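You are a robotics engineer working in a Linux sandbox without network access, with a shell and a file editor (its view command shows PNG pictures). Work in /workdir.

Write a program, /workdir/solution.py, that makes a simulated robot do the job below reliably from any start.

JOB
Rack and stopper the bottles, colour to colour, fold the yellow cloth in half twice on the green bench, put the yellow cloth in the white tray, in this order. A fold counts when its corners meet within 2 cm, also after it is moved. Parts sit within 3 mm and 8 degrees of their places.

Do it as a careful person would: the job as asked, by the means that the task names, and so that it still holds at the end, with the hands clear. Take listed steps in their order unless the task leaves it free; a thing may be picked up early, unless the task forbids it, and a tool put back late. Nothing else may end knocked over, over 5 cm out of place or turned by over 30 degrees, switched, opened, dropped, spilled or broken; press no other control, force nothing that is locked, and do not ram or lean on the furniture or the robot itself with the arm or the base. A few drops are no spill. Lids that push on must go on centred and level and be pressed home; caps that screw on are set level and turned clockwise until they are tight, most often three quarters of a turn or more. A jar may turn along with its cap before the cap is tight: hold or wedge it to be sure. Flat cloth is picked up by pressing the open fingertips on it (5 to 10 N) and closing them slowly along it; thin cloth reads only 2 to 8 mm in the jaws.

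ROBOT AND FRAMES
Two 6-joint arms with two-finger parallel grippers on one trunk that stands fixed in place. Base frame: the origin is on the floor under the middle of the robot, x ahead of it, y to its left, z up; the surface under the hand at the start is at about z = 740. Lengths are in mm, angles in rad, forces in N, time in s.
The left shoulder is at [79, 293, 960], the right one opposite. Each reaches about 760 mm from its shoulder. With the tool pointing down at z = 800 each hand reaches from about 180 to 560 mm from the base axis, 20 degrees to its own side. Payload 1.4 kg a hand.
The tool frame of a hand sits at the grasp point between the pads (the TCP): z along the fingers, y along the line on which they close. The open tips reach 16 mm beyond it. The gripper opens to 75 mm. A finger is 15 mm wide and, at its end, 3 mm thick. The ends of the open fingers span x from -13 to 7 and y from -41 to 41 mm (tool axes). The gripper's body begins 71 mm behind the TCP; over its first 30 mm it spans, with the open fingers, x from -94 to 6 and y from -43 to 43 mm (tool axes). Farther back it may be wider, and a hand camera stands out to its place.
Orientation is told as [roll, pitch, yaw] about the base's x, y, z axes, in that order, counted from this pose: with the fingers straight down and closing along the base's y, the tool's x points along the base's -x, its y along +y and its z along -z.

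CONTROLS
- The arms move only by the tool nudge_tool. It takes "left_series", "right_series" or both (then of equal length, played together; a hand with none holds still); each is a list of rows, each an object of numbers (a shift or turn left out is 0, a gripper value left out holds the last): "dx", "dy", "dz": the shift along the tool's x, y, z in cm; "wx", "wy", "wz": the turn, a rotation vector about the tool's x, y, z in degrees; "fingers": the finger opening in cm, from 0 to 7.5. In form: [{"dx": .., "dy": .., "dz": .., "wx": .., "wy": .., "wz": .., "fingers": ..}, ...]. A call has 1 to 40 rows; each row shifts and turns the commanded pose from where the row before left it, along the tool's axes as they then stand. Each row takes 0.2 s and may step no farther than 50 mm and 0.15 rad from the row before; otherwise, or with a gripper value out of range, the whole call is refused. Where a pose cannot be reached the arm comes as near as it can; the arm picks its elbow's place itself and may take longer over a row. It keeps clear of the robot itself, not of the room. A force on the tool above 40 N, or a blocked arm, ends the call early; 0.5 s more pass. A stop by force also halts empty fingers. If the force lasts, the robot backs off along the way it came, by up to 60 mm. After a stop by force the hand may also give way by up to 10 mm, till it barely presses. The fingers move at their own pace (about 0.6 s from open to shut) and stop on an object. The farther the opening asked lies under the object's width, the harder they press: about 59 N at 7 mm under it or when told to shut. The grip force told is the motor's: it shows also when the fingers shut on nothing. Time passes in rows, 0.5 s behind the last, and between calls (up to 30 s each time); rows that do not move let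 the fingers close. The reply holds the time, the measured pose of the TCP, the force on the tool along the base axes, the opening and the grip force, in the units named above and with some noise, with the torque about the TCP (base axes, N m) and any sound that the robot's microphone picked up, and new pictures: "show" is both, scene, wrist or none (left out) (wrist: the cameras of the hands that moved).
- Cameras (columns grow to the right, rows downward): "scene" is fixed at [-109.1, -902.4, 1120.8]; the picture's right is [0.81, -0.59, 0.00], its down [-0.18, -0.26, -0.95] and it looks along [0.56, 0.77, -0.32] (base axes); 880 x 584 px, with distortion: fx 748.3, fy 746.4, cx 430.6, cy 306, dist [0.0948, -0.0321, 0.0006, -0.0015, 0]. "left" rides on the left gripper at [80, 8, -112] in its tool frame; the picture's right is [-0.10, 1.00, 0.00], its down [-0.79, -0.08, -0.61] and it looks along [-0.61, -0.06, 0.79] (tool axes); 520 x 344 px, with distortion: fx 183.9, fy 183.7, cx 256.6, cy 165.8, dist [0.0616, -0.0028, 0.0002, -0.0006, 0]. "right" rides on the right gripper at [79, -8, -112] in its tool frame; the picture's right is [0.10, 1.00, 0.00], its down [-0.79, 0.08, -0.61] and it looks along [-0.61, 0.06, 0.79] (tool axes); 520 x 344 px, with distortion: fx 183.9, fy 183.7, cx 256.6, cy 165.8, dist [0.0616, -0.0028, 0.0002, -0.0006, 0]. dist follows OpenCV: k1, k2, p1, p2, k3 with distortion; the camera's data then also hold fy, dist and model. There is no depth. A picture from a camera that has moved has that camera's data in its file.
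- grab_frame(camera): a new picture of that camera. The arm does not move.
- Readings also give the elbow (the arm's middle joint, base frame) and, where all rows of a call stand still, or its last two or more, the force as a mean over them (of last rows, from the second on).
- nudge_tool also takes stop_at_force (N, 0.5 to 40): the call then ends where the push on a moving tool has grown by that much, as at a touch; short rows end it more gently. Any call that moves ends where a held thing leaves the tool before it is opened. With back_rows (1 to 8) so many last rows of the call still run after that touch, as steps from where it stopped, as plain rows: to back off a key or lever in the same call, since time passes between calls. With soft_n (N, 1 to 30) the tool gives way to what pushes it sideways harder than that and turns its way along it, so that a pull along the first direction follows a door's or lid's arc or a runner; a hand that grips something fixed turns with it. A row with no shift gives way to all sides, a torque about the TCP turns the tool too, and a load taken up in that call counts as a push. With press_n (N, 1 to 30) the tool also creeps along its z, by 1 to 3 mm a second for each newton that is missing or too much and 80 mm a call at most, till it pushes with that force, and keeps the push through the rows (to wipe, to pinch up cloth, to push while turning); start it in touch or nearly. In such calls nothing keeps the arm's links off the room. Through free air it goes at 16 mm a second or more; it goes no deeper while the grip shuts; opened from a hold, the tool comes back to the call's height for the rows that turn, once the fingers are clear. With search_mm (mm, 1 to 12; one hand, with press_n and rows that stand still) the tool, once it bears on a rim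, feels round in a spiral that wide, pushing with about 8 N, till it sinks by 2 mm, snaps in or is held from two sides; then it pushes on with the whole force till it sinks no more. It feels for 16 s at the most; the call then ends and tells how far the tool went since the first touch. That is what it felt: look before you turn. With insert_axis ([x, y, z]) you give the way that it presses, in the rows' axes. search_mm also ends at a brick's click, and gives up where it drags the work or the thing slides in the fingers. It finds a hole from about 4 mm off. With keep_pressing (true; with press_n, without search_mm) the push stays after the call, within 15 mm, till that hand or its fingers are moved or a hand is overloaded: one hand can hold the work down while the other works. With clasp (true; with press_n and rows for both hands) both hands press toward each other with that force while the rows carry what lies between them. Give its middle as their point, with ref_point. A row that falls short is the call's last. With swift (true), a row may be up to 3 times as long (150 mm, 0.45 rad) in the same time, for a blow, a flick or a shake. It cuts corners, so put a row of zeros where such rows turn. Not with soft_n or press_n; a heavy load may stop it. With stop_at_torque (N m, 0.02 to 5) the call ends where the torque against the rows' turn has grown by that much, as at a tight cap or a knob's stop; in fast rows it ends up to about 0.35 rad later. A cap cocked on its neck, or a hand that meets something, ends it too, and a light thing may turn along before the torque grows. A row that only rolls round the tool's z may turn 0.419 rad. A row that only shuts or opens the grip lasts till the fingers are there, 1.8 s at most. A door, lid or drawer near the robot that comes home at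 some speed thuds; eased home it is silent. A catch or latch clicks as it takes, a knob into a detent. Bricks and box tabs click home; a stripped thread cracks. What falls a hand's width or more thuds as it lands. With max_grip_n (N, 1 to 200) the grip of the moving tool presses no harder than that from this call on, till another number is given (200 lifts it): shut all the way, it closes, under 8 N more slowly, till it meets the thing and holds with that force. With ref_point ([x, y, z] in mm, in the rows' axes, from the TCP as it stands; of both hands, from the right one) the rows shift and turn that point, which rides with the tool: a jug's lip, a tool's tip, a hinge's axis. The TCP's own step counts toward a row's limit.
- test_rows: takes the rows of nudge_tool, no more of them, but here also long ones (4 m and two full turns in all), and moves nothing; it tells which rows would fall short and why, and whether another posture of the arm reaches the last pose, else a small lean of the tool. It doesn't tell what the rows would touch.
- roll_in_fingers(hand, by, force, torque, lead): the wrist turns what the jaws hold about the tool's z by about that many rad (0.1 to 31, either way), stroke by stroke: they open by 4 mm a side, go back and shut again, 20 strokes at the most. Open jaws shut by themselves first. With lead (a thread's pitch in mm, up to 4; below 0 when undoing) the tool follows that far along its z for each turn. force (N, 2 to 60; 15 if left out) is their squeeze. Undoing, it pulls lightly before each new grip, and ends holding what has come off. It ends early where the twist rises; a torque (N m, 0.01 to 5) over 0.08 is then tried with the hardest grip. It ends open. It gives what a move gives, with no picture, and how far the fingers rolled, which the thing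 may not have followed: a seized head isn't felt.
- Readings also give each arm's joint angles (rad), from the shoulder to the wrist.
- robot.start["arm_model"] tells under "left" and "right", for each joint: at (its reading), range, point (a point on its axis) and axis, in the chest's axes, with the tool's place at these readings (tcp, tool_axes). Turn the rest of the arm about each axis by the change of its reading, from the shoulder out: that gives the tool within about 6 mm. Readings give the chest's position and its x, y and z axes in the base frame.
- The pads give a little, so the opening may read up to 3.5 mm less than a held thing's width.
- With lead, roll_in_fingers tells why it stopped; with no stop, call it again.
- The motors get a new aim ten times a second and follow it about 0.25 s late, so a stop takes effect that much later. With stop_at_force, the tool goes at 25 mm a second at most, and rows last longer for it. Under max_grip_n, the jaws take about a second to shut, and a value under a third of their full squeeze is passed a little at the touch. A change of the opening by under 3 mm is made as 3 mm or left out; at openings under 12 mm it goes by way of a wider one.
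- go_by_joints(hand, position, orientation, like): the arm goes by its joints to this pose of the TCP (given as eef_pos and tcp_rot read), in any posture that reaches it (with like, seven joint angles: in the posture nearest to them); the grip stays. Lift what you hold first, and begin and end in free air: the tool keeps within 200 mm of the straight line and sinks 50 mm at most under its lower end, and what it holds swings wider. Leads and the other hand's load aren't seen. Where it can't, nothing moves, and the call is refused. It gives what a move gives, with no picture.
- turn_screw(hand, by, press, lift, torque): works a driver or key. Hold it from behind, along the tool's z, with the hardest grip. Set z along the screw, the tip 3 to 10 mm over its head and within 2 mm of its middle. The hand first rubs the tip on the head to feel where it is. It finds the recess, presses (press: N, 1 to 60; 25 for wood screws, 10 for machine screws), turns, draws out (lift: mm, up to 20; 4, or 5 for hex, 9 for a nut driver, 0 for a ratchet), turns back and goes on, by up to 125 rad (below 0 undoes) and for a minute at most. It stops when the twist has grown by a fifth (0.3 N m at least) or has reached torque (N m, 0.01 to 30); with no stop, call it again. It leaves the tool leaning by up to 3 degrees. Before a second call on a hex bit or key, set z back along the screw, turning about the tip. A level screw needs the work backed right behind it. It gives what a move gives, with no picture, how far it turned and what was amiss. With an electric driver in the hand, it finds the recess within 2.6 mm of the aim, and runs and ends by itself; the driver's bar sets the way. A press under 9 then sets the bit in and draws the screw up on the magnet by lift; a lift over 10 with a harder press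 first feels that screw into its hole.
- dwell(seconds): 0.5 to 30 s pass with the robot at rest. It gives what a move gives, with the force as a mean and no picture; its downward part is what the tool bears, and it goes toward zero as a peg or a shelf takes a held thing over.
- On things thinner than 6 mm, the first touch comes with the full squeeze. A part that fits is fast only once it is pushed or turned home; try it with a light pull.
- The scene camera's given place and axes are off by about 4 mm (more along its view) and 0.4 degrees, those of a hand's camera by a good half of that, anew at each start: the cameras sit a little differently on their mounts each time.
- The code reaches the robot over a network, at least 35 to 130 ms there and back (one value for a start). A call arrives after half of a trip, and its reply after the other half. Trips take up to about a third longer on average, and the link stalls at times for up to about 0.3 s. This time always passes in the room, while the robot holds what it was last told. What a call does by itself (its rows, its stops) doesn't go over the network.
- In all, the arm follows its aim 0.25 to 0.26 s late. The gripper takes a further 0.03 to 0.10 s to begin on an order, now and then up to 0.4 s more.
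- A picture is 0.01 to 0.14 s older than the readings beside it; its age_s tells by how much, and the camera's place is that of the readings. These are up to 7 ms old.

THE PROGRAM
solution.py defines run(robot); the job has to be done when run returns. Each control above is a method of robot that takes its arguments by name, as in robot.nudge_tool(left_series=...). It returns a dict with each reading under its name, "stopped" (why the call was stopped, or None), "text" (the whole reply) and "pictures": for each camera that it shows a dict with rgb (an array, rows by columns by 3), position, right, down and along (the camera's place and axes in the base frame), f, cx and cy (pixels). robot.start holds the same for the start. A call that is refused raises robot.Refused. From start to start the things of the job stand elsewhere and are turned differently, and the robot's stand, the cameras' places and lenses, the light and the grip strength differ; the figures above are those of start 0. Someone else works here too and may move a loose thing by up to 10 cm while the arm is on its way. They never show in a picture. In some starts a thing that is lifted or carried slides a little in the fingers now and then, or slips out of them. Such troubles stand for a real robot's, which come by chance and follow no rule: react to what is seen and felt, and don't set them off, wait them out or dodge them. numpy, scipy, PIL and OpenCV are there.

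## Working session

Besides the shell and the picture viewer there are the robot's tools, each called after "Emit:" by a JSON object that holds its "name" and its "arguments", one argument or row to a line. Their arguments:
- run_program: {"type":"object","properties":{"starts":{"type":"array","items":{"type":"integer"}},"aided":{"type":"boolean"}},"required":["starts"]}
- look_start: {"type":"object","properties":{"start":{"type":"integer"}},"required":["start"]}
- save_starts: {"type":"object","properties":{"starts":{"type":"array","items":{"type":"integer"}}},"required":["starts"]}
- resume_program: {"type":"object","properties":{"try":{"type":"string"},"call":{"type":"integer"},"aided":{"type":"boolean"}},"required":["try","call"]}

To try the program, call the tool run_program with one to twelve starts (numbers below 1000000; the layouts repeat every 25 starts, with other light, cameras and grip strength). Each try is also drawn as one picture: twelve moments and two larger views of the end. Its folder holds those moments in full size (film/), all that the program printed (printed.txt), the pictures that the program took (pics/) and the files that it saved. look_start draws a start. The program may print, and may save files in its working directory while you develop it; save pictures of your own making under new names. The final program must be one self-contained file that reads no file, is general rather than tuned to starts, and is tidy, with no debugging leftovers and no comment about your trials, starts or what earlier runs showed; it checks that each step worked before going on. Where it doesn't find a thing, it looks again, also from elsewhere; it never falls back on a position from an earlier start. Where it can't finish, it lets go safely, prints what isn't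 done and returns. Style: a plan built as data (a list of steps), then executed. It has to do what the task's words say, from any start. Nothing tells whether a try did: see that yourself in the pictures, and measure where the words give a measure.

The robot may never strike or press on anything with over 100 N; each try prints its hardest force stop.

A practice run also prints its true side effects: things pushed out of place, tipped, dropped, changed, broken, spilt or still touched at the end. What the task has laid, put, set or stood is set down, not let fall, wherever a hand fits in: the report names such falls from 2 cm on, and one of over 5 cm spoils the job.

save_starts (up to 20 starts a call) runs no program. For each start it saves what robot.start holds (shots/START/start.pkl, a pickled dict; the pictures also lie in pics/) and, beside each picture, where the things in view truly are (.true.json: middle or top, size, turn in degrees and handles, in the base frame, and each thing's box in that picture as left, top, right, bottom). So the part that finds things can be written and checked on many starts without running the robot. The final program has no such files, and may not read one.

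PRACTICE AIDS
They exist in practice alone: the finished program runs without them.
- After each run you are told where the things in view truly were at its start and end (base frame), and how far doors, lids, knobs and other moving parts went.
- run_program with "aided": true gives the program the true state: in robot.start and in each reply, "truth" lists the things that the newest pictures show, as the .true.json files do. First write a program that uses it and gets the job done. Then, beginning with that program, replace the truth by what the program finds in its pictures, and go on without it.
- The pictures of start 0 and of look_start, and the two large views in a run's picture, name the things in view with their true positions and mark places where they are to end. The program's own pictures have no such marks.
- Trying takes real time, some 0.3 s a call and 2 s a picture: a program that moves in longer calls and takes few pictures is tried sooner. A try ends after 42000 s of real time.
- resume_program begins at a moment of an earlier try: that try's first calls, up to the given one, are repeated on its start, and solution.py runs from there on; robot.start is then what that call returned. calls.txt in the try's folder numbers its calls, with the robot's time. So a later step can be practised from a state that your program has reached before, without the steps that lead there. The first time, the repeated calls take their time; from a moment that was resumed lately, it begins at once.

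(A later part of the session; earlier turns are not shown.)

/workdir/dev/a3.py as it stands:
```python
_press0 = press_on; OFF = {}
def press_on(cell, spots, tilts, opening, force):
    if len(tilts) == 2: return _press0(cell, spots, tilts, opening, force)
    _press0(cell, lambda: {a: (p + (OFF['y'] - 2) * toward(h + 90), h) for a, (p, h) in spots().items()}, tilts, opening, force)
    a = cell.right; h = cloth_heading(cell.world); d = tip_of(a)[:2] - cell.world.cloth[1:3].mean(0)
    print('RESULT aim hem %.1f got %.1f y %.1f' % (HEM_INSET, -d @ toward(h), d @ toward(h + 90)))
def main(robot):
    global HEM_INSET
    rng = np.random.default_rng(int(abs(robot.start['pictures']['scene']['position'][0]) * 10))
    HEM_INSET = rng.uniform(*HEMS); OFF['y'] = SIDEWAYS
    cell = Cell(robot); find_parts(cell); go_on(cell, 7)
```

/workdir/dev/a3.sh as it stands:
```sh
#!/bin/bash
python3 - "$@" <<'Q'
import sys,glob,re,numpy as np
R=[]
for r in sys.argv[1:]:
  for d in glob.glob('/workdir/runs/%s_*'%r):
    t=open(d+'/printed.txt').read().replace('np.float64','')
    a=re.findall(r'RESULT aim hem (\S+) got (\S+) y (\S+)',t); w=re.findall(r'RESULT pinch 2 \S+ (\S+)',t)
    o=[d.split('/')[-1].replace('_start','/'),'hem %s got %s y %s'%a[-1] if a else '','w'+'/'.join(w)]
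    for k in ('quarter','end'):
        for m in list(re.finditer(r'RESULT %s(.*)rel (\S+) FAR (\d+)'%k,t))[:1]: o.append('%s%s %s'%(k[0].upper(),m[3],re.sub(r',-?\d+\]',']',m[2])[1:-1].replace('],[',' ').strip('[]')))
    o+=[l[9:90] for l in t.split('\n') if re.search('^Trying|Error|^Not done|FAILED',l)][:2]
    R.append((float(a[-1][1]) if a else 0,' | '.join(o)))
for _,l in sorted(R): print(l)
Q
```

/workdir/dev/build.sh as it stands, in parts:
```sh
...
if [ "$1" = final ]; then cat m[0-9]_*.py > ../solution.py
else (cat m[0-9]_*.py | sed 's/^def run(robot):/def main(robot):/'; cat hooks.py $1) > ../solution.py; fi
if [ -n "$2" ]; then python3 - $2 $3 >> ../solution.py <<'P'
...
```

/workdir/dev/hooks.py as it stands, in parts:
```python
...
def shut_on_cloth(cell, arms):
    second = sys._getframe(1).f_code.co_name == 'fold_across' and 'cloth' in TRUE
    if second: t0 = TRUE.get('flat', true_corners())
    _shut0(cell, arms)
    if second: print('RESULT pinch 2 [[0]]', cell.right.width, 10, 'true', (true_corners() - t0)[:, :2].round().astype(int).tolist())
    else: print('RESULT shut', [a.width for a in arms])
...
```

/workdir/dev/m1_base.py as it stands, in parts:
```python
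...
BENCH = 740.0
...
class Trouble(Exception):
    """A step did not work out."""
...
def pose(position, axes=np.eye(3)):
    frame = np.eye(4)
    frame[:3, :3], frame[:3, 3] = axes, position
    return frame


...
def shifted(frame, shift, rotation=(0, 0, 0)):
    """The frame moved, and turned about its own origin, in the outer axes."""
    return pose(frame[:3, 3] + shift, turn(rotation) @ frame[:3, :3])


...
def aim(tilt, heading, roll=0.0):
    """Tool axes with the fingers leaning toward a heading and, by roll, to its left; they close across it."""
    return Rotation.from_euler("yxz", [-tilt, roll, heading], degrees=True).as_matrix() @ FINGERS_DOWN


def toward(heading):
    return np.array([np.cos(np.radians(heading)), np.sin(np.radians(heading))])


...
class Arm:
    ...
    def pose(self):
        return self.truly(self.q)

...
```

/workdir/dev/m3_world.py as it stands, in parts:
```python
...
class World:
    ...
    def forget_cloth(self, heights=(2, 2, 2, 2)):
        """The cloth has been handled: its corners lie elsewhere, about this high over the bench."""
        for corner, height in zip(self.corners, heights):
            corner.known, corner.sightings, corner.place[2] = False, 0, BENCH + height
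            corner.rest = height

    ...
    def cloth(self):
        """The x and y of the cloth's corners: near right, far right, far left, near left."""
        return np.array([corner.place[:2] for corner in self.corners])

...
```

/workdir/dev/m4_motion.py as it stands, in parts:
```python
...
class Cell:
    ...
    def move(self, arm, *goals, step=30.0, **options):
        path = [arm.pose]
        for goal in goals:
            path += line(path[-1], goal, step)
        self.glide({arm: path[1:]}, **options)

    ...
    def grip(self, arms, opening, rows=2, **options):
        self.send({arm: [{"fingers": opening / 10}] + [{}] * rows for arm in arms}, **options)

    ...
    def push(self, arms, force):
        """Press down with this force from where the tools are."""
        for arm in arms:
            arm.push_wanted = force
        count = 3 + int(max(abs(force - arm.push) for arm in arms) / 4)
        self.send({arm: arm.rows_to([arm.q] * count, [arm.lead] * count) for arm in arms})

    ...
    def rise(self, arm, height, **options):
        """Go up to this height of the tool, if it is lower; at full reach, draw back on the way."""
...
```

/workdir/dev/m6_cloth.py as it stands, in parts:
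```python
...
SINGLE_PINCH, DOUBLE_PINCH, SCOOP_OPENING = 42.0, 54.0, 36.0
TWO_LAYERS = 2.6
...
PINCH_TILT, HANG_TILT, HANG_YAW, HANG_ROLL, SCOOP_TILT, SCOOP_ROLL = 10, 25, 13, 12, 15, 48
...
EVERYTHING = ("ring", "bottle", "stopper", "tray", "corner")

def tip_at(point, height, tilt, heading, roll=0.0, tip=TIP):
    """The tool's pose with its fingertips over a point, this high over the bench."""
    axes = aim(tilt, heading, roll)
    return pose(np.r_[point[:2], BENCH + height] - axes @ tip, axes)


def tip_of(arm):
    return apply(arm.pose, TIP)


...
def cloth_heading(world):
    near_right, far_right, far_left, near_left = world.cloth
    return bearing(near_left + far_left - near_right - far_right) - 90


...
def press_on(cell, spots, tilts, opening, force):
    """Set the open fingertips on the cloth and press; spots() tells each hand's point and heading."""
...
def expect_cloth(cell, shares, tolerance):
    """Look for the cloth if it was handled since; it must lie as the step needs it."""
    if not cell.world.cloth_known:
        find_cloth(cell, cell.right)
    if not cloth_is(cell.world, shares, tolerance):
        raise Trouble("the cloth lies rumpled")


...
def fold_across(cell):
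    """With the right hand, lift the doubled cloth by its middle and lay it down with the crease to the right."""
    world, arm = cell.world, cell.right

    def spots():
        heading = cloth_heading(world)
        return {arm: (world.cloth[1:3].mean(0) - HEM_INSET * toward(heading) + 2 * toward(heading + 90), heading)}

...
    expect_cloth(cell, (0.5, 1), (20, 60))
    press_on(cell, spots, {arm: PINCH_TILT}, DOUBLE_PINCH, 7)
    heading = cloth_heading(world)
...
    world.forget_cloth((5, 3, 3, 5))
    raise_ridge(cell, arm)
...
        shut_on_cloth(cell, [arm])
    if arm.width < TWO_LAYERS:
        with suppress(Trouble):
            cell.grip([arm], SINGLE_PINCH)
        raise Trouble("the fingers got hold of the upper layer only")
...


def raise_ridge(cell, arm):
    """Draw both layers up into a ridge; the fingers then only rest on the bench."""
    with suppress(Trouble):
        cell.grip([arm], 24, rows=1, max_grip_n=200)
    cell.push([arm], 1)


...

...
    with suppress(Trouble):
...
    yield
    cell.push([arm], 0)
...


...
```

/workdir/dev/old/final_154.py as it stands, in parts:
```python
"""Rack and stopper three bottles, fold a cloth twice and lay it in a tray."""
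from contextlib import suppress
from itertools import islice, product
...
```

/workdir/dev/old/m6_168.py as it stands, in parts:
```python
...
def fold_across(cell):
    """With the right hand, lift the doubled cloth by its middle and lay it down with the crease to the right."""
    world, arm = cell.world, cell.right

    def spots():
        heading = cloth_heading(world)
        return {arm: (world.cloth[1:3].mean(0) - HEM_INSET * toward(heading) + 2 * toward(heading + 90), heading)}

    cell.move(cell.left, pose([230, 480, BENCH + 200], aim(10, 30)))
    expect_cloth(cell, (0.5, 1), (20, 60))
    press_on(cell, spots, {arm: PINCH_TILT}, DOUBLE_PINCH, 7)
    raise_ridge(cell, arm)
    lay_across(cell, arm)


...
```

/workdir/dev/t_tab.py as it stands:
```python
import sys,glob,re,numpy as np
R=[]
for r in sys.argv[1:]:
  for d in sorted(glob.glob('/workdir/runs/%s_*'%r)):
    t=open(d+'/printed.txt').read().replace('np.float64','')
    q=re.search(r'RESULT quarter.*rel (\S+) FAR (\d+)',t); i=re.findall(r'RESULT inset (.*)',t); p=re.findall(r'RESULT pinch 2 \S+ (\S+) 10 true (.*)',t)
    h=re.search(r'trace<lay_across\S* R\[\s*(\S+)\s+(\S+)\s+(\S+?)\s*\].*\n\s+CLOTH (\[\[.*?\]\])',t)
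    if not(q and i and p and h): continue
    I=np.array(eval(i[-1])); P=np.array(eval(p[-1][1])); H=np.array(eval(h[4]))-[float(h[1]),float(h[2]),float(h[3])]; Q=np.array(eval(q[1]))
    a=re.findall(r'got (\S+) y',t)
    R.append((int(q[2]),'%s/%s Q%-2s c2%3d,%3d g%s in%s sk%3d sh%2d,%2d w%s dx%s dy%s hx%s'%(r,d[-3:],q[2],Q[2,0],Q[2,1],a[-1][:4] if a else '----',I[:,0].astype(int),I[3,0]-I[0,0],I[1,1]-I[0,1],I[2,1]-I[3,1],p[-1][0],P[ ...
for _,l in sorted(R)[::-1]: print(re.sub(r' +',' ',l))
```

```bash
cd /workdir/dev; cp m6_cloth.py old/m6_168.py
python3 - <<'E'
s=open('m6_cloth.py').read()
a=s.index('    cell.move(cell.left, pose([230, 480')
b=s.index('    cell.push([arm], 0)\n    point = tip_of(arm)[:2]')
new='''    cell.move(cell.left, ASIDE)
    expect_cloth(cell, (0.5, 1), (20, 60))
    press_on(cell, spots, {arm: PINCH_TILT}, DOUBLE_PINCH, 7)
    heading = cloth_heading(world)
    corner = world.cloth[2] - 20 * toward(heading) - 56 * toward(heading + 90)
    world.forget_cloth((5, 3, 3, 5))
    raise_ridge(cell, arm)
    with holding_down(cell, cell.left, corner):
        shut_on_cloth(cell, [arm])
    if arm.width < TWO_LAYERS:
        with suppress(Trouble):
            cell.grip([arm], SINGLE_PINCH)
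        raise Trouble("the fingers got hold of the upper layer only")
    lay_across(cell, arm, heading)


def raise_ridge(cell, arm):
    """Draw both layers up into a ridge; the fingers then only rest on the bench."""
    with suppress(Trouble):
        cell.grip([arm], 24, rows=1, max_grip_n=200)
    cell.push([arm], 1)


@contextmanager
def holding_down(cell, arm, point):
    """Keep a fingertip on the cloth meanwhile, so that its layers cannot slide on each other."""
    def at(height):
        return tip_at(point, height, PINCH_TILT, 0, -25)

    above = shifted(at(150), [0, 60, 0])
    with suppress(Trouble):
        cell.move(arm, above, at(50), fingers=12)
        cell.move(arm, at(10), step=10)
        cell.move(arm, at(2), step=4, free=False)
        cell.push([arm], 6)
    yield
    cell.push([arm], 0)
    cell.rise(arm, BENCH + 60, step=10)
    cell.move(arm, above, ASIDE)


def lay_across(cell, arm, heading):
    """Lift the pinched cloth until it hangs free and lay it down toward the right."""
    world = cell.world
'''
s=s[:a]+new+s[b:]
s=s.replace('EVERYTHING = (','ASIDE = pose([230, 480, BENCH + 200], aim(10, 30))\nEVERYTHING = (')
open('m6_cloth.py','w').write(s)
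h=open('hooks.py').read().replace("== 'lay_across' and","== 'fold_across' and"); open('hooks.py','w').write(h)
E
sed -i 's/^from contextlib import suppress/from contextlib import contextmanager, suppress/' m1_base.py; head -22 m1_base.py; grep -n "def forget_cloth" -A14 m3_world.py
echo "HEMS, SIDEWAYS = (33, 41), 2" > par.py; ./build.sh "par.py a3.py"
```

```text
"""Rack and stopper three bottles, fold a cloth twice and lay it in a tray."""
from contextlib import contextmanager, suppress
from itertools import islice, product
from typing import Callable, NamedTuple

import cv2
import numpy as np
from scipy.ndimage import gaussian_filter1d, map_coordinates
from scipy.spatial.transform import Rotation

BENCH = 740.0
UP = np.array([0.0, 0.0, 1.0])
FINGERS_DOWN = np.diag([-1.0, 1.0, -1.0])
SIDES = ("left", "right")
COLOURS = ("red", "blue", "black")


class Trouble(Exception):
    """A step did not work out."""


# ---------------------------------------------------------------- geometry
267:    def forget_cloth(self, heights=(2, 2, 2, 2)):
268-        """The cloth has been handled: its corners lie elsewhere, about this high over the bench."""
269-        for corner, height in zip(self.corners, heights):
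270-            corner.known, corner.sightings, corner.place[2] = False, 0, BENCH + height
271-            corner.rest = height
272-
273-    @property
274-    def cloth(self):
275-        """The x and y of the cloth's corners: near right, far right, far left, near left."""
276-        return np.array([corner.place[:2] for corner in self.corners])
277-
278-    @property
279-    def cloth_known(self):
280-        return all(corner.known for corner in self.corners)
281-
2123 ../solution.py
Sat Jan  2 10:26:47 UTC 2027
```

Emit:
{"name": "run_program", "arguments": {
  "starts": [448,449,450,451,452,453,454,455,456,457,458,459],
  "aided": true
}}

```text
start 448: the program ran to its end; ended at 226 s after 117 calls; force stops 0; side effects: none; picture: runs/169_start448/film.png
truly, at the start (base frame, mm): bottle rack middle [440.0, 310.0, 753.0], turned -90.0 degrees; red density bottle middle [633.0, 227.0, 783.0], turned -87.0 degrees; red stopper middle [559.0, 295.0, 765.0], turned -87.0 degrees; blue density bottle middle [624.0, 371.0, 783.0], turned -87.0 degrees; blue stopper middle [563.0, 223.0, 765.0], turned -87.0 degrees; black density bottle middle [629.0, 299.0, 783.0], turned -87.0 degrees; black stopper middle [554.0, 367.0, 765.0], turned -87.0 degrees; yellow cloth middle [514.0, -10.0, 741.0], its own corners [[367.0, -176.0, 741.0], [664.0, -179.0, 742.0], [662.0, 160.0, 741.0], [364.0, 156.0, 746.0]], 100% lying open; green bench top [520.0, -10.0, 740.0], turned -90.0 degrees; cloth tray top [510.0, -340.0, 744.0], turned -90.0 degrees
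truly, at the end (base frame, mm): bottle rack middle [440.0, 310.0, 753.0], turned -90.0 degrees; red density bottle middle [633.0, 227.0, 783.0], turned -87.0 degrees; red stopper middle [559.0, 295.0, 765.0], turned -87.0 degrees; blue density bottle middle [624.0, 371.0, 783.0], turned -87.0 degrees; blue stopper middle [563.0, 223.0, 765.0], turned -87.0 degrees; black density bottle middle [629.0, 299.0, 783.0], turned -87.0 degrees; black stopper middle [554.0, 367.0, 765.0], turned -87.0 degrees; yellow cloth middle [518.0, -346.0, 748.0], its own corners [[589.0, -270.0, 746.0], [593.0, -272.0, 745.0], [593.0, -271.0, 749.0], [589.0, -271.0, 748.0]], 26% lying open; green bench top [520.0, -10.0, 740.0], turned -90.0 degrees; cloth tray top [510.0, -340.0, 744.0], turned -90.0 degrees; white tray middle [510.0, -340.0, 752.0], turned -90.0 degrees; density bottle leaflet middle [779.0, -108.0, 873.0], turned -89.0 degrees
truly, parts that move: chest of test sheets this monday drawer slides from 0 (shut) to 260 (open) mm: 0 at the start, 0 to 0 on the way, 0 at the end; chest of test sheets this tuesday drawer slides from 0 (shut) to 260 (open) mm: 0 at the start, 0 to 0 on the way, 0 at the end

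start 449: the program ran to its end; ended at 219 s after 109 calls; force stops 0; side effects: none; picture: runs/169_start449/film.png
truly, at the start (base frame, mm): bottle rack middle [440.0, 260.0, 753.0], turned -90.0 degrees; red density bottle middle [630.0, 179.0, 783.0], turned -95.0 degrees; red stopper middle [567.0, 257.0, 765.0], turned -95.0 degrees; blue density bottle middle [643.0, 322.0, 783.0], turned -95.0 degrees; blue stopper middle [561.0, 185.0, 765.0], turned -95.0 degrees; black density bottle middle [637.0, 251.0, 783.0], turned -95.0 degrees; black stopper middle [574.0, 329.0, 765.0], turned -95.0 degrees; yellow cloth middle [514.0, -60.0, 741.0], its own corners [[367.0, -226.0, 741.0], [664.0, -229.0, 742.0], [662.0, 110.0, 741.0], [364.0, 106.0, 746.0]], 100% lying open; green bench top [520.0, -60.0, 740.0], turned -90.0 degrees; cloth tray top [510.0, -390.0, 744.0], turned -90.0 degrees
truly, at the end (base frame, mm): bottle rack middle [440.0, 260.0, 753.0], turned -90.0 degrees; red density bottle middle [630.0, 179.0, 783.0], turned -95.0 degrees; black density bottle middle [637.0, 251.0, 783.0], turned -95.0 degrees; yellow cloth middle [506.0, -396.0, 748.0], its own corners [[567.0, -314.0, 746.0], [576.0, -319.0, 745.0], [581.0, -317.0, 748.0], [577.0, -314.0, 747.0]], 27% lying open; green bench top [520.0, -60.0, 740.0], turned -90.0 degrees; cloth tray top [510.0, -390.0, 744.0], turned -90.0 degrees; white tray middle [510.0, -390.0, 752.0], turned -90.0 degrees; density bottle leaflet middle [789.0, -133.0, 873.0], turned -88.0 degrees

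start 450: the program ran to its end; ended at 235 s after 111 calls; force stops 0; side effects: none; picture: runs/169_start450/film.png
truly, at the start (base frame, mm): bottle rack middle [440.0, 160.0, 753.0], turned -90.0 degrees; red density bottle middle [638.0, 95.0, 783.0], turned -90.0 degrees; red stopper middle [569.0, 167.0, 765.0], turned -90.0 degrees; blue density bottle middle [639.0, 239.0, 783.0], turned -90.0 degrees; blue stopper middle [568.0, 95.0, 765.0], turned -90.0 degrees; black density bottle middle [639.0, 167.0, 783.0], turned -90.0 degrees; black stopper middle [569.0, 239.0, 765.0], turned -90.0 degrees; yellow cloth middle [514.0, -160.0, 741.0], its own corners [[367.0, -326.0, 741.0], [664.0, -329.0, 742.0], [662.0, 10.0, 741.0], [364.0, 6.0, 746.0]], 100% lying open; green bench top [520.0, -160.0, 740.0], turned -90.0 degrees; cloth tray top [510.0, -490.0, 744.0], turned -90.0 degrees
truly, at the end (base frame, mm): bottle rack middle [440.0, 160.0, 753.0], turned -90.0 degrees; red density bottle middle [638.0, 95.0, 783.0], turned -90.0 degrees; red stopper middle [569.0, 167.0, 765.0], turned -90.0 degrees; blue density bottle middle [639.0, 239.0, 783.0], turned -90.0 degrees; blue stopper middle [568.0, 95.0, 765.0], turned -90.0 degrees; black density bottle middle [639.0, 167.0, 783.0], turned -90.0 degrees; black stopper middle [569.0, 239.0, 765.0], turned -90.0 degrees; yellow cloth middle [529.0, -501.0, 748.0], its own corners [[611.0, -435.0, 746.0], [613.0, -437.0, 745.0], [616.0, -439.0, 749.0], [607.0, -437.0, 748.0]], 26% lying open; green bench top [520.0, -160.0, 740.0], turned -90.0 degrees; cloth tray top [510.0, -490.0, 744.0], turned -90.0 degrees; white tray middle [510.0, -490.0, 752.0], turned -90.0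 degrees

start 451: the program ran to its end; ended at 223 s after 115 calls; force stops 0; side effects: none; picture: runs/169_start451/film.png
truly, at the start (base frame, mm): bottle rack middle [440.0, 310.0, 753.0], turned -90.0 degrees; red density bottle middle [626.0, 237.0, 783.0], turned -90.0 degrees; red stopper middle [556.0, 309.0, 765.0], turned -90.0 degrees; blue density bottle middle [626.0, 381.0, 783.0], turned -90.0 degrees; blue stopper middle [556.0, 237.0, 765.0], turned -90.0 degrees; black density bottle middle [626.0, 309.0, 783.0], turned -90.0 degrees; black stopper middle [556.0, 381.0, 765.0], turned -90.0 degrees; yellow cloth middle [514.0, -10.0, 741.0], its own corners [[367.0, -176.0, 741.0], [664.0, -179.0, 742.0], [662.0, 160.0, 741.0], [364.0, 156.0, 746.0]], 100% lying open; green bench top [520.0, -10.0, 740.0], turned -90.0 degrees; cloth tray top [510.0, -340.0, 744.0], turned -90.0 degrees; bottle tray middle [596.0, 309.0, 748.0], turned -90.0 degrees; white tray middle [510.0, -340.0, 752.0], turned -90.0 degrees
truly, at the end (base frame, mm): bottle rack middle [440.0, 310.0, 753.0], turned -90.0 degrees; red density bottle middle [626.0, 237.0, 783.0], turned -90.0 degrees; red stopper middle [556.0, 309.0, 765.0], turned -90.0 degrees; blue density bottle middle [626.0, 381.0, 783.0], turned -90.0 degrees; blue stopper middle [556.0, 237.0, 765.0], turned -90.0 degrees; black density bottle middle [626.0, 309.0, 783.0], turned -90.0 degrees; black stopper middle [556.0, 381.0, 765.0], turned -90.0 degrees; yellow cloth middle [511.0, -346.0, 748.0], its own corners [[580.0, -266.0, 747.0], [584.0, -268.0, 745.0], [587.0, -271.0, 748.0], [574.0, -264.0, 747.0]], 26% lying open; green bench top [520.0, -10.0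, 740.0], turned -90.0 degrees; cloth tray top [511.0, -340.0, 744.0], turned -90.0 degrees; white tray middle [511.0, -340.0, 752.0], turned -90.0 degrees; bottle tray middle [596.0, 309.0, 748.0], turned -90.0 degrees
truly, parts that move: chest of test sheets this monday drawer slides from 0 (shut) to 260 (open) mm: 0 at the start, 0 to 0 on the way, 0 at the end; chest of test sheets this tuesday drawer slides from 0 (shut) to 260 (open) mm: 0 at the start, 0 to 0 on the way, 0 at the end

start 452: the program ran to its end; ended at 229 s after 117 calls; force stops 0; side effects: none; picture: runs/169_start452/film.png
truly, at the start (base frame, mm): bottle rack middle [440.0, 260.0, 753.0], turned -90.0 degrees; red density bottle middle [637.0, 177.0, 783.0], turned -90.0 degrees; red stopper middle [568.0, 249.0, 765.0], turned -90.0 degrees; blue density bottle middle [638.0, 321.0, 783.0], turned -90.0 degrees; blue stopper middle [567.0, 177.0, 765.0], turned -90.0 degrees; black density bottle middle [638.0, 249.0, 783.0], turned -90.0 degrees; black stopper middle [568.0, 321.0, 765.0], turned -90.0 degrees; yellow cloth middle [514.0, -60.0, 741.0], its own corners [[367.0, -226.0, 741.0], [664.0, -229.0, 742.0], [662.0, 110.0, 741.0], [364.0, 106.0, 746.0]], 100% lying open; green bench top [520.0, -60.0, 740.0], turned -90.0 degrees; cloth tray top [510.0, -390.0, 744.0], turned -90.0 degrees; white tray middle [510.0, -390.0, 752.0], turned -90.0 degrees
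truly, at the end (base frame, mm): bottle rack middle [440.0, 260.0, 753.0], turned -90.0 degrees; red density bottle middle [637.0, 177.0, 783.0], turned -90.0 degrees; blue density bottle middle [638.0, 321.0, 783.0], turned -90.0 degrees; blue stopper middle [567.0, 177.0, 765.0], turned -90.0 degrees; black density bottle middle [638.0, 249.0, 783.0], turned -90.0 degrees; yellow cloth middle [513.0, -392.0, 748.0], its own corners [[588.0, -317.0, 746.0], [590.0, -318.0, 745.0], [590.0, -317.0, 750.0], [586.0, -318.0, 748.0]], 26% lying open; green bench top [520.0, -60.0, 740.0], turned -90.0 degrees; cloth tray top [510.0, -390.0, 744.0], turned -90.0 degrees; white tray middle [510.0, -390.0, 752.0], turned -90.0 degrees

start 453: the program ran to its end; ended at 220 s after 111 calls; force stops 0; side effects: none; picture: runs/169_start453/film.png
truly, at the start (base frame, mm): bottle rack middle [440.0, 210.0, 753.0], turned -90.0 degrees; red density bottle middle [641.0, 131.0, 783.0], turned -86.0 degrees; red stopper middle [566.0, 198.0, 765.0], turned -86.0 degrees; blue density bottle middle [631.0, 275.0, 783.0], turned -86.0 degrees; blue stopper middle [571.0, 126.0, 765.0], turned -86.0 degrees; black density bottle middle [636.0, 203.0, 783.0], turned -86.0 degrees; black stopper middle [561.0, 270.0, 765.0], turned -86.0 degrees; yellow cloth middle [514.0, -110.0, 741.0], its own corners [[367.0, -276.0, 741.0], [664.0, -279.0, 742.0], [662.0, 60.0, 741.0], [364.0, 56.0, 746.0]], 100% lying open; green bench top [520.0, -110.0, 740.0], turned -90.0 degrees; cloth tray top [510.0, -440.0, 744.0], turned -90.0 degrees; white tray middle [510.0, -440.0, 752.0], turned -90.0 degrees
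truly, at the end (base frame, mm): bottle rack middle [440.0, 210.0, 753.0], turned -90.0 degrees; red density bottle middle [641.0, 131.0, 783.0], turned -86.0 degrees; red stopper middle [566.0, 198.0, 765.0], turned -86.0 degrees; blue density bottle middle [631.0, 275.0, 783.0], turned -86.0 degrees; blue stopper middle [571.0, 126.0, 765.0], turned -86.0 degrees; black density bottle middle [636.0, 203.0, 783.0], turned -86.0 degrees; black stopper middle [561.0, 270.0, 765.0], turned -86.0 degrees; yellow cloth middle [519.0, -447.0, 748.0], its own corners [[594.0, -373.0, 746.0], [596.0, -374.0, 745.0], [599.0, -376.0, 749.0], [592.0, -376.0, 748.0]], 26% lying open; green bench top [520.0, -110.0, 740.0], turned -90.0 degrees; cloth tray top [510.0, -440.0, 744.0], turned -90.0 degrees; white tray middle [510.0, -440.0, 752.0], turned -90.0 degrees

start 454: the program ran to its end; ended at 217 s after 109 calls; force stops 0; side effects: none; picture: runs/169_start454/film.png
truly, at the start (base frame, mm): bottle rack middle [440.0, 260.0, 753.0], turned -90.0 degrees; red density bottle middle [624.0, 176.0, 783.0], turned -89.0 degrees; red stopper middle [553.0, 247.0, 765.0], turned -89.0 degrees; blue density bottle middle [622.0, 320.0, 783.0], turned -89.0 degrees; blue stopper middle [554.0, 175.0, 765.0], turned -89.0 degrees; black density bottle middle [623.0, 248.0, 783.0], turned -89.0 degrees; black stopper middle [552.0, 319.0, 765.0], turned -89.0 degrees; yellow cloth middle [514.0, -60.0, 741.0], its own corners [[367.0, -226.0, 741.0], [664.0, -229.0, 742.0], [662.0, 110.0, 741.0], [364.0, 106.0, 746.0]], 100% lying open; green bench top [520.0, -60.0, 740.0], turned -90.0 degrees; cloth tray top [510.0, -390.0, 744.0], turned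 -90.0 degrees
truly, at the end (base frame, mm): bottle rack middle [440.0, 260.0, 753.0], turned -90.0 degrees; red density bottle middle [624.0, 176.0, 783.0], turned -89.0 degrees; red stopper middle [553.0, 247.0, 765.0], turned -89.0 degrees; blue density bottle middle [622.0, 320.0, 783.0], turned -89.0 degrees; blue stopper middle [554.0, 175.0, 765.0], turned -89.0 degrees; black density bottle middle [623.0, 248.0, 783.0], turned -89.0 degrees; black stopper middle [552.0, 319.0, 765.0], turned -89.0 degrees; yellow cloth middle [511.0, -394.0, 748.0], its own corners [[580.0, -316.0, 746.0], [585.0, -317.0, 745.0], [585.0, -316.0, 749.0], [583.0, -316.0, 748.0]], 26% lying open; green bench top [520.0, -60.0, 740.0], turned -90.0 degrees; cloth tray top [510.0, -390.0, 744.0], turned -90.0 degrees; white tray middle [510.0, -390.0, 752.0], turned -90.0 degrees
truly, parts that move: chest of test sheets this monday drawer slides from 0 (shut) to 260 (open) mm: 0 at the start, 0 to 0 on the way, 0 at the end

start 455: the program ran to its end; ended at 234 s after 116 calls; force stops 0; side effects: none; picture: runs/169_start455/film.png
truly, at the start (base frame, mm): bottle rack middle [440.0, 360.0, 753.0], turned -90.0 degrees; red density bottle middle [620.0, 288.0, 783.0], turned -90.0 degrees; red stopper middle [550.0, 360.0, 765.0], turned -90.0 degrees; blue density bottle middle [620.0, 432.0, 783.0], turned -90.0 degrees; blue stopper middle [550.0, 288.0, 765.0], turned -90.0 degrees; black density bottle middle [620.0, 360.0, 783.0], turned -90.0 degrees; black stopper middle [550.0, 432.0, 765.0], turned -90.0 degrees; yellow cloth middle [514.0, 40.0, 741.0], its own corners [[367.0, -126.0, 741.0], [664.0, -129.0, 742.0], [662.0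, 210.0, 741.0], [364.0, 206.0, 746.0]], 100% lying open; green bench top [520.0, 40.0, 740.0], turned -90.0 degrees; cloth tray top [510.0, -290.0, 744.0], turned -90.0 degrees; white tray middle [510.0, -290.0, 752.0], turned -90.0 degrees
truly, at the end (base frame, mm): bottle rack middle [440.0, 360.0, 753.0], turned -90.0 degrees; red density bottle middle [620.0, 288.0, 783.0], turned -90.0 degrees; red stopper middle [550.0, 360.0, 765.0], turned -90.0 degrees; blue density bottle middle [620.0, 432.0, 783.0], turned -90.0 degrees; blue stopper middle [550.0, 288.0, 765.0], turned -90.0 degrees; black density bottle middle [620.0, 360.0, 783.0], turned -90.0 degrees; black stopper middle [550.0, 432.0, 765.0], turned -90.0 degrees; yellow cloth middle [511.0, -302.0, 748.0], its own corners [[582.0, -224.0, 746.0], [585.0, -225.0, 745.0], [589.0, -229.0, 750.0], [579.0, -221.0, 747.0]], 26% lying open; green bench top [520.0, 40.0, 740.0], turned -90.0 degrees; cloth tray top [510.0, -290.0, 744.0], turned -90.0 degrees; white tray middle [510.0, -290.0, 752.0], turned -90.0 degrees; bottle tray middle [590.0, 360.0, 748.0], turned -90.0 degrees; density bottle leaflet middle [784.0, -31.0, 873.0], turned -89.0 degrees
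truly, parts that move: chest of test sheets this monday drawer slides from 0 (shut) to 260 (open) mm: 0 at the start, 0 to 0 on the way, 0 at the end

start 456: the program ran to its end; ended at 230 s after 115 calls; force stops 0; side effects: none; picture: runs/169_start456/film.png
truly, at the start (base frame, mm): bottle rack middle [440.0, 310.0, 753.0], turned -90.0 degrees; red density bottle middle [626.0, 231.0, 783.0], turned -89.0 degrees; red stopper middle [555.0, 303.0, 765.0], turned -89.0 degrees; blue density bottle middle [624.0, 375.0, 783.0], turned -89.0 degrees; blue stopper middle [556.0, 231.0, 765.0], turned -89.0 degrees; black density bottle middle [625.0, 303.0, 783.0], turned -89.0 degrees; black stopper middle [554.0, 375.0, 765.0], turned -89.0 degrees; yellow cloth middle [514.0, -10.0, 741.0], its own corners [[367.0, -176.0, 741.0], [664.0, -179.0, 742.0], [662.0, 160.0, 741.0], [364.0, 156.0, 746.0]], 100% lying open; green bench top [520.0, -10.0, 740.0], turned -90.0 degrees; cloth tray top [510.0, -340.0, 744.0], turned -90.0 degrees; white tray middle [510.0, -340.0, 752.0], turned -90.0 degrees
truly, at the end (base frame, mm): bottle rack middle [440.0, 310.0, 753.0], turned -90.0 degrees; red density bottle middle [626.0, 231.0, 783.0], turned -89.0 degrees; red stopper middle [555.0, 303.0, 765.0], turned -89.0 degrees; blue density bottle middle [624.0, 375.0, 783.0], turned -89.0 degrees; blue stopper middle [556.0, 231.0, 765.0], turned -89.0 degrees; black density bottle middle [625.0, 303.0, 783.0], turned -89.0 degrees; black stopper middle [554.0, 375.0, 765.0], turned -89.0 degrees; yellow cloth middle [513.0, -348.0, 748.0], its own corners [[580.0, -270.0, 746.0], [585.0, -272.0, 745.0], [594.0, -277.0, 748.0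], [585.0, -273.0, 747.0]], 27% lying open; green bench top [520.0, -10.0, 740.0], turned -90.0 degrees; cloth tray top [510.0, -340.0, 744.0], turned -90.0 degrees; white tray middle [510.0, -340.0, 752.0], turned -90.0 degrees

start 457: the program ran to its end; ended at 223 s after 114 calls; force stops 0; side effects: none; picture: runs/169_start457/film.png
truly, at the start (base frame, mm): bottle rack middle [440.0, 360.0, 753.0], turned -90.0 degrees; red density bottle middle [622.0, 281.0, 783.0], turned -92.0 degrees; red stopper middle [554.0, 355.0, 765.0], turned -92.0 degrees; blue density bottle middle [626.0, 425.0, 783.0], turned -92.0 degrees; blue stopper middle [552.0, 284.0, 765.0], turned -92.0 degrees; black density bottle middle [624.0, 353.0, 783.0], turned -92.0 degrees; black stopper middle [556.0, 427.0, 765.0], turned -92.0 degrees; yellow cloth middle [514.0, 40.0, 741.0], its own corners [[367.0, -126.0, 741.0], [664.0, -129.0, 742.0], [662.0, 210.0, 741.0], [364.0, 206.0, 746.0]], 100% lying open; green bench top [520.0, 40.0, 740.0], turned -90.0 degrees; cloth tray top [510.0, -290.0, 744.0], turned -90.0 degrees; white tray middle [510.0, -290.0, 752.0], turned -90.0 degrees
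truly, at the end (base frame, mm): bottle rack middle [440.0, 360.0, 753.0], turned -90.0 degrees; red density bottle middle [622.0, 281.0, 783.0], turned -92.0 degrees; red stopper middle [554.0, 355.0, 765.0], turned -92.0 degrees; blue density bottle middle [626.0, 425.0, 783.0], turned -92.0 degrees; blue stopper middle [552.0, 284.0, 765.0], turned -92.0 degrees; black density bottle middle [624.0, 353.0, 783.0], turned -92.0 degrees; black stopper middle [556.0, 427.0, 765.0], turned -92.0 degrees; yellow cloth middle [512.0, -304.0, 749.0], its own corners [[578.0, -225.0, 747.0], [590.0, -232.0, 745.0], [605.0, -252.0, 745.0], [588.0, -229.0, 746.0]], 28% lying open; green bench top [520.0, 40.0, 740.0], turned -90.0 degrees; cloth tray top [510.0, -290.0, 744.0], turned -90.0 degrees; white tray middle [510.0, -290.0, 752.0], turned -90.0 degrees; bottle tray middle [594.0, 354.0, 748.0], turned -92.0 degrees

start 458: the program ran to its end; ended at 243 s after 123 calls; force stops 0; side effects: none; picture: runs/169_start458/film.png
truly, at the start (base frame, mm): bottle rack middle [440.0, 210.0, 753.0], turned -90.0 degrees; red density bottle middle [632.0, 119.0, 783.0], turned -90.0 degrees; red stopper middle [562.0, 191.0, 765.0], turned -90.0 degrees; blue density bottle middle [631.0, 263.0, 783.0], turned -90.0 degrees; blue stopper middle [562.0, 119.0, 765.0], turned -90.0 degrees; black density bottle middle [632.0, 191.0, 783.0], turned -90.0 degrees; black stopper middle [561.0, 263.0, 765.0], turned -90.0 degrees; yellow cloth middle [514.0, -110.0, 741.0], its own corners [[367.0, -276.0, 741.0], [664.0, -279.0, 742.0], [662.0, 60.0, 741.0], [364.0, 56.0, 746.0]], 100% lying open; green bench top [520.0, -110.0, 740.0], turned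 -90.0 degrees; cloth tray top [510.0, -440.0, 744.0], turned -90.0 degrees
truly, at the end (base frame, mm): bottle rack middle [440.0, 210.0, 753.0], turned -90.0 degrees; red density bottle middle [632.0, 119.0, 783.0], turned -90.0 degrees; red stopper middle [562.0, 191.0, 765.0], turned -90.0 degrees; blue density bottle middle [631.0, 263.0, 783.0], turned -90.0 degrees; blue stopper middle [562.0, 119.0, 765.0], turned -90.0 degrees; black density bottle middle [632.0, 191.0, 783.0], turned -90.0 degrees; black stopper middle [561.0, 263.0, 765.0], turned -90.0 degrees; yellow cloth middle [529.0, -445.0, 748.0], its own corners [[602.0, -371.0, 746.0], [605.0, -372.0, 745.0], [616.0, -378.0, 748.0], [612.0, -378.0, 745.0]], 27% lying open; green bench top [520.0, -110.0, 740.0], turned -90.0 degrees; cloth tray top [510.0, -440.0, 744.0], turned -90.0 degrees; white tray middle [510.0, -440.0, 752.0], turned -90.0 degrees
truly, parts that move: chest of test sheets this monday drawer slides from 0 (shut) to 260 (open) mm: 0 at the start, 0 to 0 on the way, 0 at the end; chest of test sheets this tuesday drawer slides from 0 (shut) to 260 (open) mm: 0 at the start, 0 to 0 on the way, 0 at the end

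start 459: the program ran to its end; ended at 241 s after 117 calls; force stops 0; side effects: none; picture: runs/169_start459/film.png
truly, at the start (base frame, mm): bottle rack middle [440.0, 310.0, 753.0], turned -90.0 degrees; red density bottle middle [639.0, 221.0, 783.0], turned -87.0 degrees; red stopper middle [565.0, 289.0, 765.0], turned -87.0 degrees; blue density bottle middle [631.0, 365.0, 783.0], turned -87.0 degrees; blue stopper middle [569.0, 217.0, 765.0], turned -87.0 degrees; black density bottle middle [635.0, 293.0, 783.0], turned -87.0 degrees; black stopper middle [561.0, 361.0, 765.0], turned -87.0 degrees; yellow cloth middle [514.0, -10.0, 741.0], its own corners [[367.0, -176.0, 741.0], [664.0, -179.0, 742.0], [662.0, 160.0, 741.0], [364.0, 156.0, 746.0]], 100% lying open; green bench top [520.0, -10.0, 740.0], turned -90.0 degrees; cloth tray top [510.0, -340.0, 744.0], turned -90.0 degrees; white tray middle [510.0, -340.0, 752.0], turned -90.0 degrees
truly, at the end (base frame, mm): bottle rack middle [440.0, 310.0, 753.0], turned -90.0 degrees; red density bottle middle [639.0, 221.0, 783.0], turned -87.0 degrees; red stopper middle [565.0, 289.0, 765.0], turned -87.0 degrees; blue density bottle middle [631.0, 365.0, 783.0], turned -87.0 degrees; blue stopper middle [569.0, 217.0, 765.0], turned -87.0 degrees; black density bottle middle [635.0, 293.0, 783.0], turned -87.0 degrees; black stopper middle [561.0, 361.0, 765.0], turned -87.0 degrees; yellow cloth middle [506.0, -352.0, 748.0], its own corners [[569.0, -270.0, 746.0], [573.0, -271.0, 745.0], [587.0, -280.0, 747.0], [574.0, -273.0, 747.0]], 27% lying open; green bench top [520.0, -10.0, 740.0], turned -90.0 degrees; cloth tray top [510.0, -340.0, 744.0], turned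 -90.0 degrees; white tray middle [510.0, -340.0, 752.0], turned -90.0 degrees
truly, parts that move: chest of test sheets this monday drawer slides from 0 (shut) to 260 (open) mm: 0 at the start, 0 to 0 on the way, 0 at the end
```

```bash
cd /workdir/dev; ./a3.sh 169; python3 t_tab.py 169; grep -h TROUBLE ../runs/169_*/printed.txt | sort | uniq -c
```

```text
169/459 | hem 33.5 got 34.1 y 2.9 | w4.6 | Q19 -5,3 -1,-1 7,-11 | E21 -5,3 -1,2 13,-7
169/451 | hem 35.0 got 35.3 y 0.8 | w3.8 | Q16 5,-5 9,-10 10,-12 | E15 6,-2 10,-4 13,-7
169/457 | hem 35.9 got 35.7 y 2.2 | w7.4 | Q39 -10,7 -2,-3 -1,-31 | E38 -10,4 2,-3 17,-23
169/456 | hem 36.4 got 36.1 y 1.9 | w3.7 | Q14 -6,5 -1,-2 6,-3 | E16 -5,3 0,1 9,-4
169/455 | hem 36.8 got 36.4 y 0.8 | w6.9 | Q9 0,-5 3,-8 6,-6 | E13 3,-3 6,-4 10,-8
169/458 | hem 35.0 got 36.5 y 1.7 | w4.8 | Q15 -10,7 -7,3 4,2 | E16 -10,7 -7,6 4,0
169/453 | hem 36.8 got 36.9 y 1.5 | w3.6 | Q9 -1,-1 2,-4 5,3 | E7 2,3 4,2 7,0
169/450 | hem 38.1 got 37.6 y 2.5 | w3.6 | Q12 3,-2 5,-7 7,4 | E9 4,2 6,0 9,-2
169/448 | hem 38.4 got 38.4 y 2.0 | w3.5 | Q9 -1,-2 1,-6 4,1 | E5 0,1 4,-1 4,0
169/452 | hem 38.7 got 38.9 y 1.1 | w3.5 | Q13 0,-5 3,-9 4,3 | E5 2,1 4,0 4,1
169/454 | hem 38.7 got 39.8 y 1.4 | w5.0 | Q8 -4,-4 0,-7 1,0 | E6 -3,0 2,-1 2,0
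169/449 | hem 40.9 got 40.9 y 2.4 | w5.2 | Q16 -10,1 0,-12 2,-3 | E14 -10,0 -1,-5 4,-3
169/457 Q39 c2 -1,-31 g35.7 in[37 41 31 28] sk -9 sh-4,-2 w7.4 dx[12 16 14 14] dy[ 23 31 -24 -21] hx[61 57 54 61]
169/459 Q19 c2 7,-11 g34.1 in[30 35 34 28] sk -2 sh-4,-1 w4.6 dx[18 19 16 18] dy[ 26 29 -28 -25] hx[74 75 80 74]
169/451 Q16 c2 10,-12 g35.3 in[34 39 32 30] sk -4 sh-3, 1 w3.8 dx[11 11 14 18] dy[ 20 22 -33 -27] hx[87 87 99 77]
169/449 Q16 c2 2, -3 g40.9 in[41 47 34 32] sk -9 sh-3,-1 w5.2 dx[8 7 9 8] dy[ 19 21 -18 -17] hx[74 80 90 78]
169/458 Q15 c2 4, 2 g36.5 in[22 26 42 40] sk 18 sh-2, 0 w4.8 dx[12 13 16 16] dy[ 20 21 -28 -28] hx[ 95 93 117 98]
169/456 Q14 c2 6, -3 g36.1 in[36 41 34 32] sk -4 sh-2, 0 w3.7 dx[12 13 13 15] dy[ 25 27 -29 -30] hx[ 91 92 104 88]
169/452 Q13 c2 4, 3 g38.9 in[37 41 39 36] sk -1 sh-3, 1 w3.5 dx[ 9 9 11 10] dy[ 20 22 -26 -22] hx[ 92 90 101 87]
169/450 Q12 c2 7, 4 g37.6 in[24 29 44 40] sk 16 sh-3,-1 w3.6 dx[15 16 13 15] dy[ 24 26 -29 -27] hx[ 94 92 104 84]
169/455 Q9 c2 6, -6 g36.4 in[36 40 33 31] sk -5 sh-2, 0 w6.9 dx[12 12 15 16] dy[ 21 21 -27 -21] hx[68 66 70 63]
169/453 Q9 c2 5, 3 g36.9 in[31 36 38 36] sk 5 sh-3, 1 w3.6 dx[11 11 14 15] dy[ 21 23 -31 -29] hx[ 91 88 108 86]
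169/448 Q9 c2 4, 1 g38.4 in[35 40 39 36] sk 1 sh-4,-1 w3.5 dx[11 11 9 12] dy[ 23 26 -26 -25] hx[ 95 93 110 89]
169/454 Q8 c2 1, 0 g39.8 in[37 42 38 35] sk -2 sh-3, 0 w5.0 dx[9 9 9 9] dy[ 21 23 -20 -19] hx[82 82 92 80]
```

```bash
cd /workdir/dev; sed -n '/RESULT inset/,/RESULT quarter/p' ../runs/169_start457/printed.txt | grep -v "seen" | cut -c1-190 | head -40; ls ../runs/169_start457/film
```

```text
RESULT inset [[37.0, -164.0], [41.0, -168.0], [31.0, 169.0], [28.0, 171.0]]
#72 125s grip<raise_ridge:1782<raise_ridge:2090 R[397.7  44.8 759.2] t10 w22.5 F[-2. -2.  9.] 
   CLOTH [[444, -102, 741], [449, -103, 744], [439, 194, 742], [436, 196, 741]] 
#73 126s push<raise_ridge:1783<raise_ridge:2090 R[397.9  45.4 760. ] t10 w22.3 F[-2. -3.  3.] 
RESULT stage 22.3 [0.1 2.2 0.8] [[11, 19], [12, 22], [12, -18], [12, -18]]
#74 131s move<holding_down:1794<fold_across:1770 L[412.5 161.5 806. ] t27 w12.1 F[-0.  1.  2.] 
#75 133s move<holding_down:1795<fold_across:1770 L[410.5 163.5 765.1] t27 w12.1 F[-1.  1.  2.] 
#76 135s move<holding_down:1796<fold_across:1770 L[410.8 162.6 762.7] t27 w11.9 F[-3.  1.  5.] 
   CLOTH [[444, -102, 741], [449, -103, 744], [440, 194, 742], [437, 196, 741]] 
#77 136s push<holding_down:1797<fold_across:1770 L[410.7 164.  762.4] t27 w11.9 F[-1. -0.  7.] 
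#78 142s grip<shut_on_cloth:1702<shut_on_cloth:2096 R[398.4  46.5 760.7] t10 w7.4 F[-1. -0.  4.] 
   CLOTH [[445, -98, 741], [453, -94, 744], [441, 188, 745], [438, 193, 741]] 
RESULT pinch 2 [[0]] 7.4 10 true [[12, 23], [16, 31], [14, -24], [14, -21]]
#79 144s push<holding_down:1799<fold_across:1770 L[411.1 161.7 762.9] t27 w11.9 F[-1.  0.  2.] 
   CLOTH [[445, -98, 741], [453, -94, 744], [441, 188, 744], [439, 192, 741]] 
#80 145s move<rise:1111<holding_down:1800 L[411.6 161.7 799.2] t27 w12.1 F[-3. -0. -1.] 
   CLOTH [[445, -98, 741], [453, -94, 744], [451, 181, 742], [448, 185, 741]] 
#81 150s move<holding_down:1801<fold_across:1770 L[229.3 478.6 941.4] t10 w12.1 F[-1. -3. -3.] 
#82 151s push<lay_across:1807<fold_across:1776 R[398.7  46.3 761. ] t10 w6.8 F[-4. -4.  2.] 
   CLOTH [[445, -98, 741], [453, -94, 744], [452, 181, 742], [448, 186, 741]] 
#83 160s trace<lay_across:1820<fold_across:1776 R[391.9 190.7 935.3] t35 w3.6 F[4. 7. 0.] 
   CLOTH [[453, 128, 793], [449, 121, 797], [446, 120, 829], [453, 132, 798]] 
#84 168s trace<lay_across:1820<fold_across:1776 R[398.1 -98.7 769.2] t34 w3.6 F[-4.  0.  4.] 
   CLOTH [[490, 25, 743], [497, 14, 741], [498, -15, 742], [499, 16, 742]] 
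#85 170s grip<lay_across:1821<fold_across:1776 R[398.1 -98.9 766.1] t34 w23.6 F[-2.  0.  1.] 
   CLOTH [[490, 25, 743], [498, 15, 741], [499, -14, 742], [500, 17, 742]] 
#86 173s move<rise:1111<lay_across:1824 R[399.1 -99.1 868.1] t35 w23.6 F[-0.  1. -3.] 
   CLOTH [[490, 25, 743], [498, 15, 741], [499, -13, 741], [500, 18, 742]] 
#87 174s move<rise:1111<find_cloth:1592 R[399.8 -98.9 912.2] t35 w23.6 F[ 0.  0. -3.] 
#88 176s move<find_cloth:1598<check_quartered:1645 R[341.5 -97.6 934.3] t22 w11.5 F[4. 1. 0.] 
#89 177s look_both<look:1079<find_cloth:1599 R[341.4 -97.5 934.2] t22 w11.5 F[4. 1. 1.] 
#90 179s move<find_cloth:1598<check_quartered:1645 R[300.9  -8.3 926. ] t22 w11.5 F[ 3. -0. -0.] 
#91 180s look_both<look:1079<find_cloth:1599 R[300.9  -8.3 925.9] t22 w11.5 F[-1. -1.  1.] 
#92 181s move<find_cloth:1598<check_quartered:1645 R[344.7 -61.  927.2] t22 w11.5 F[-4. -1. -1.] 
#93 182s look_both<look:1079<find_cloth:1599 R[344.8 -61.  927.3] t22 w11.5 F[-2. -1. -2.] 
#94 184s move<find_cloth:1598<check_quartered:1645 R[ 271.9 -139.2  933.1] t21 w11.5 F[ 4.  1. -0.] 
#95 185s look_both<look:1079<find_cloth:1599 R[ 272.4 -140.   933.3] t21 w11.5 F[3. 1. 0.] 
RESULT quarter [0] -30.294717236750596 at [500  18 742] rel [[-10,7,1],[-2,-3,-1],[-1,-31,-1]] FAR 39
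00_0s.png
01_18s.png
02_28s.png
03_48s.png
04_64s.png
05_81s.png
06_96s.png
07_114s.png
08_142s.png
09_168s.png
10_188s.png
11_223s.png
```

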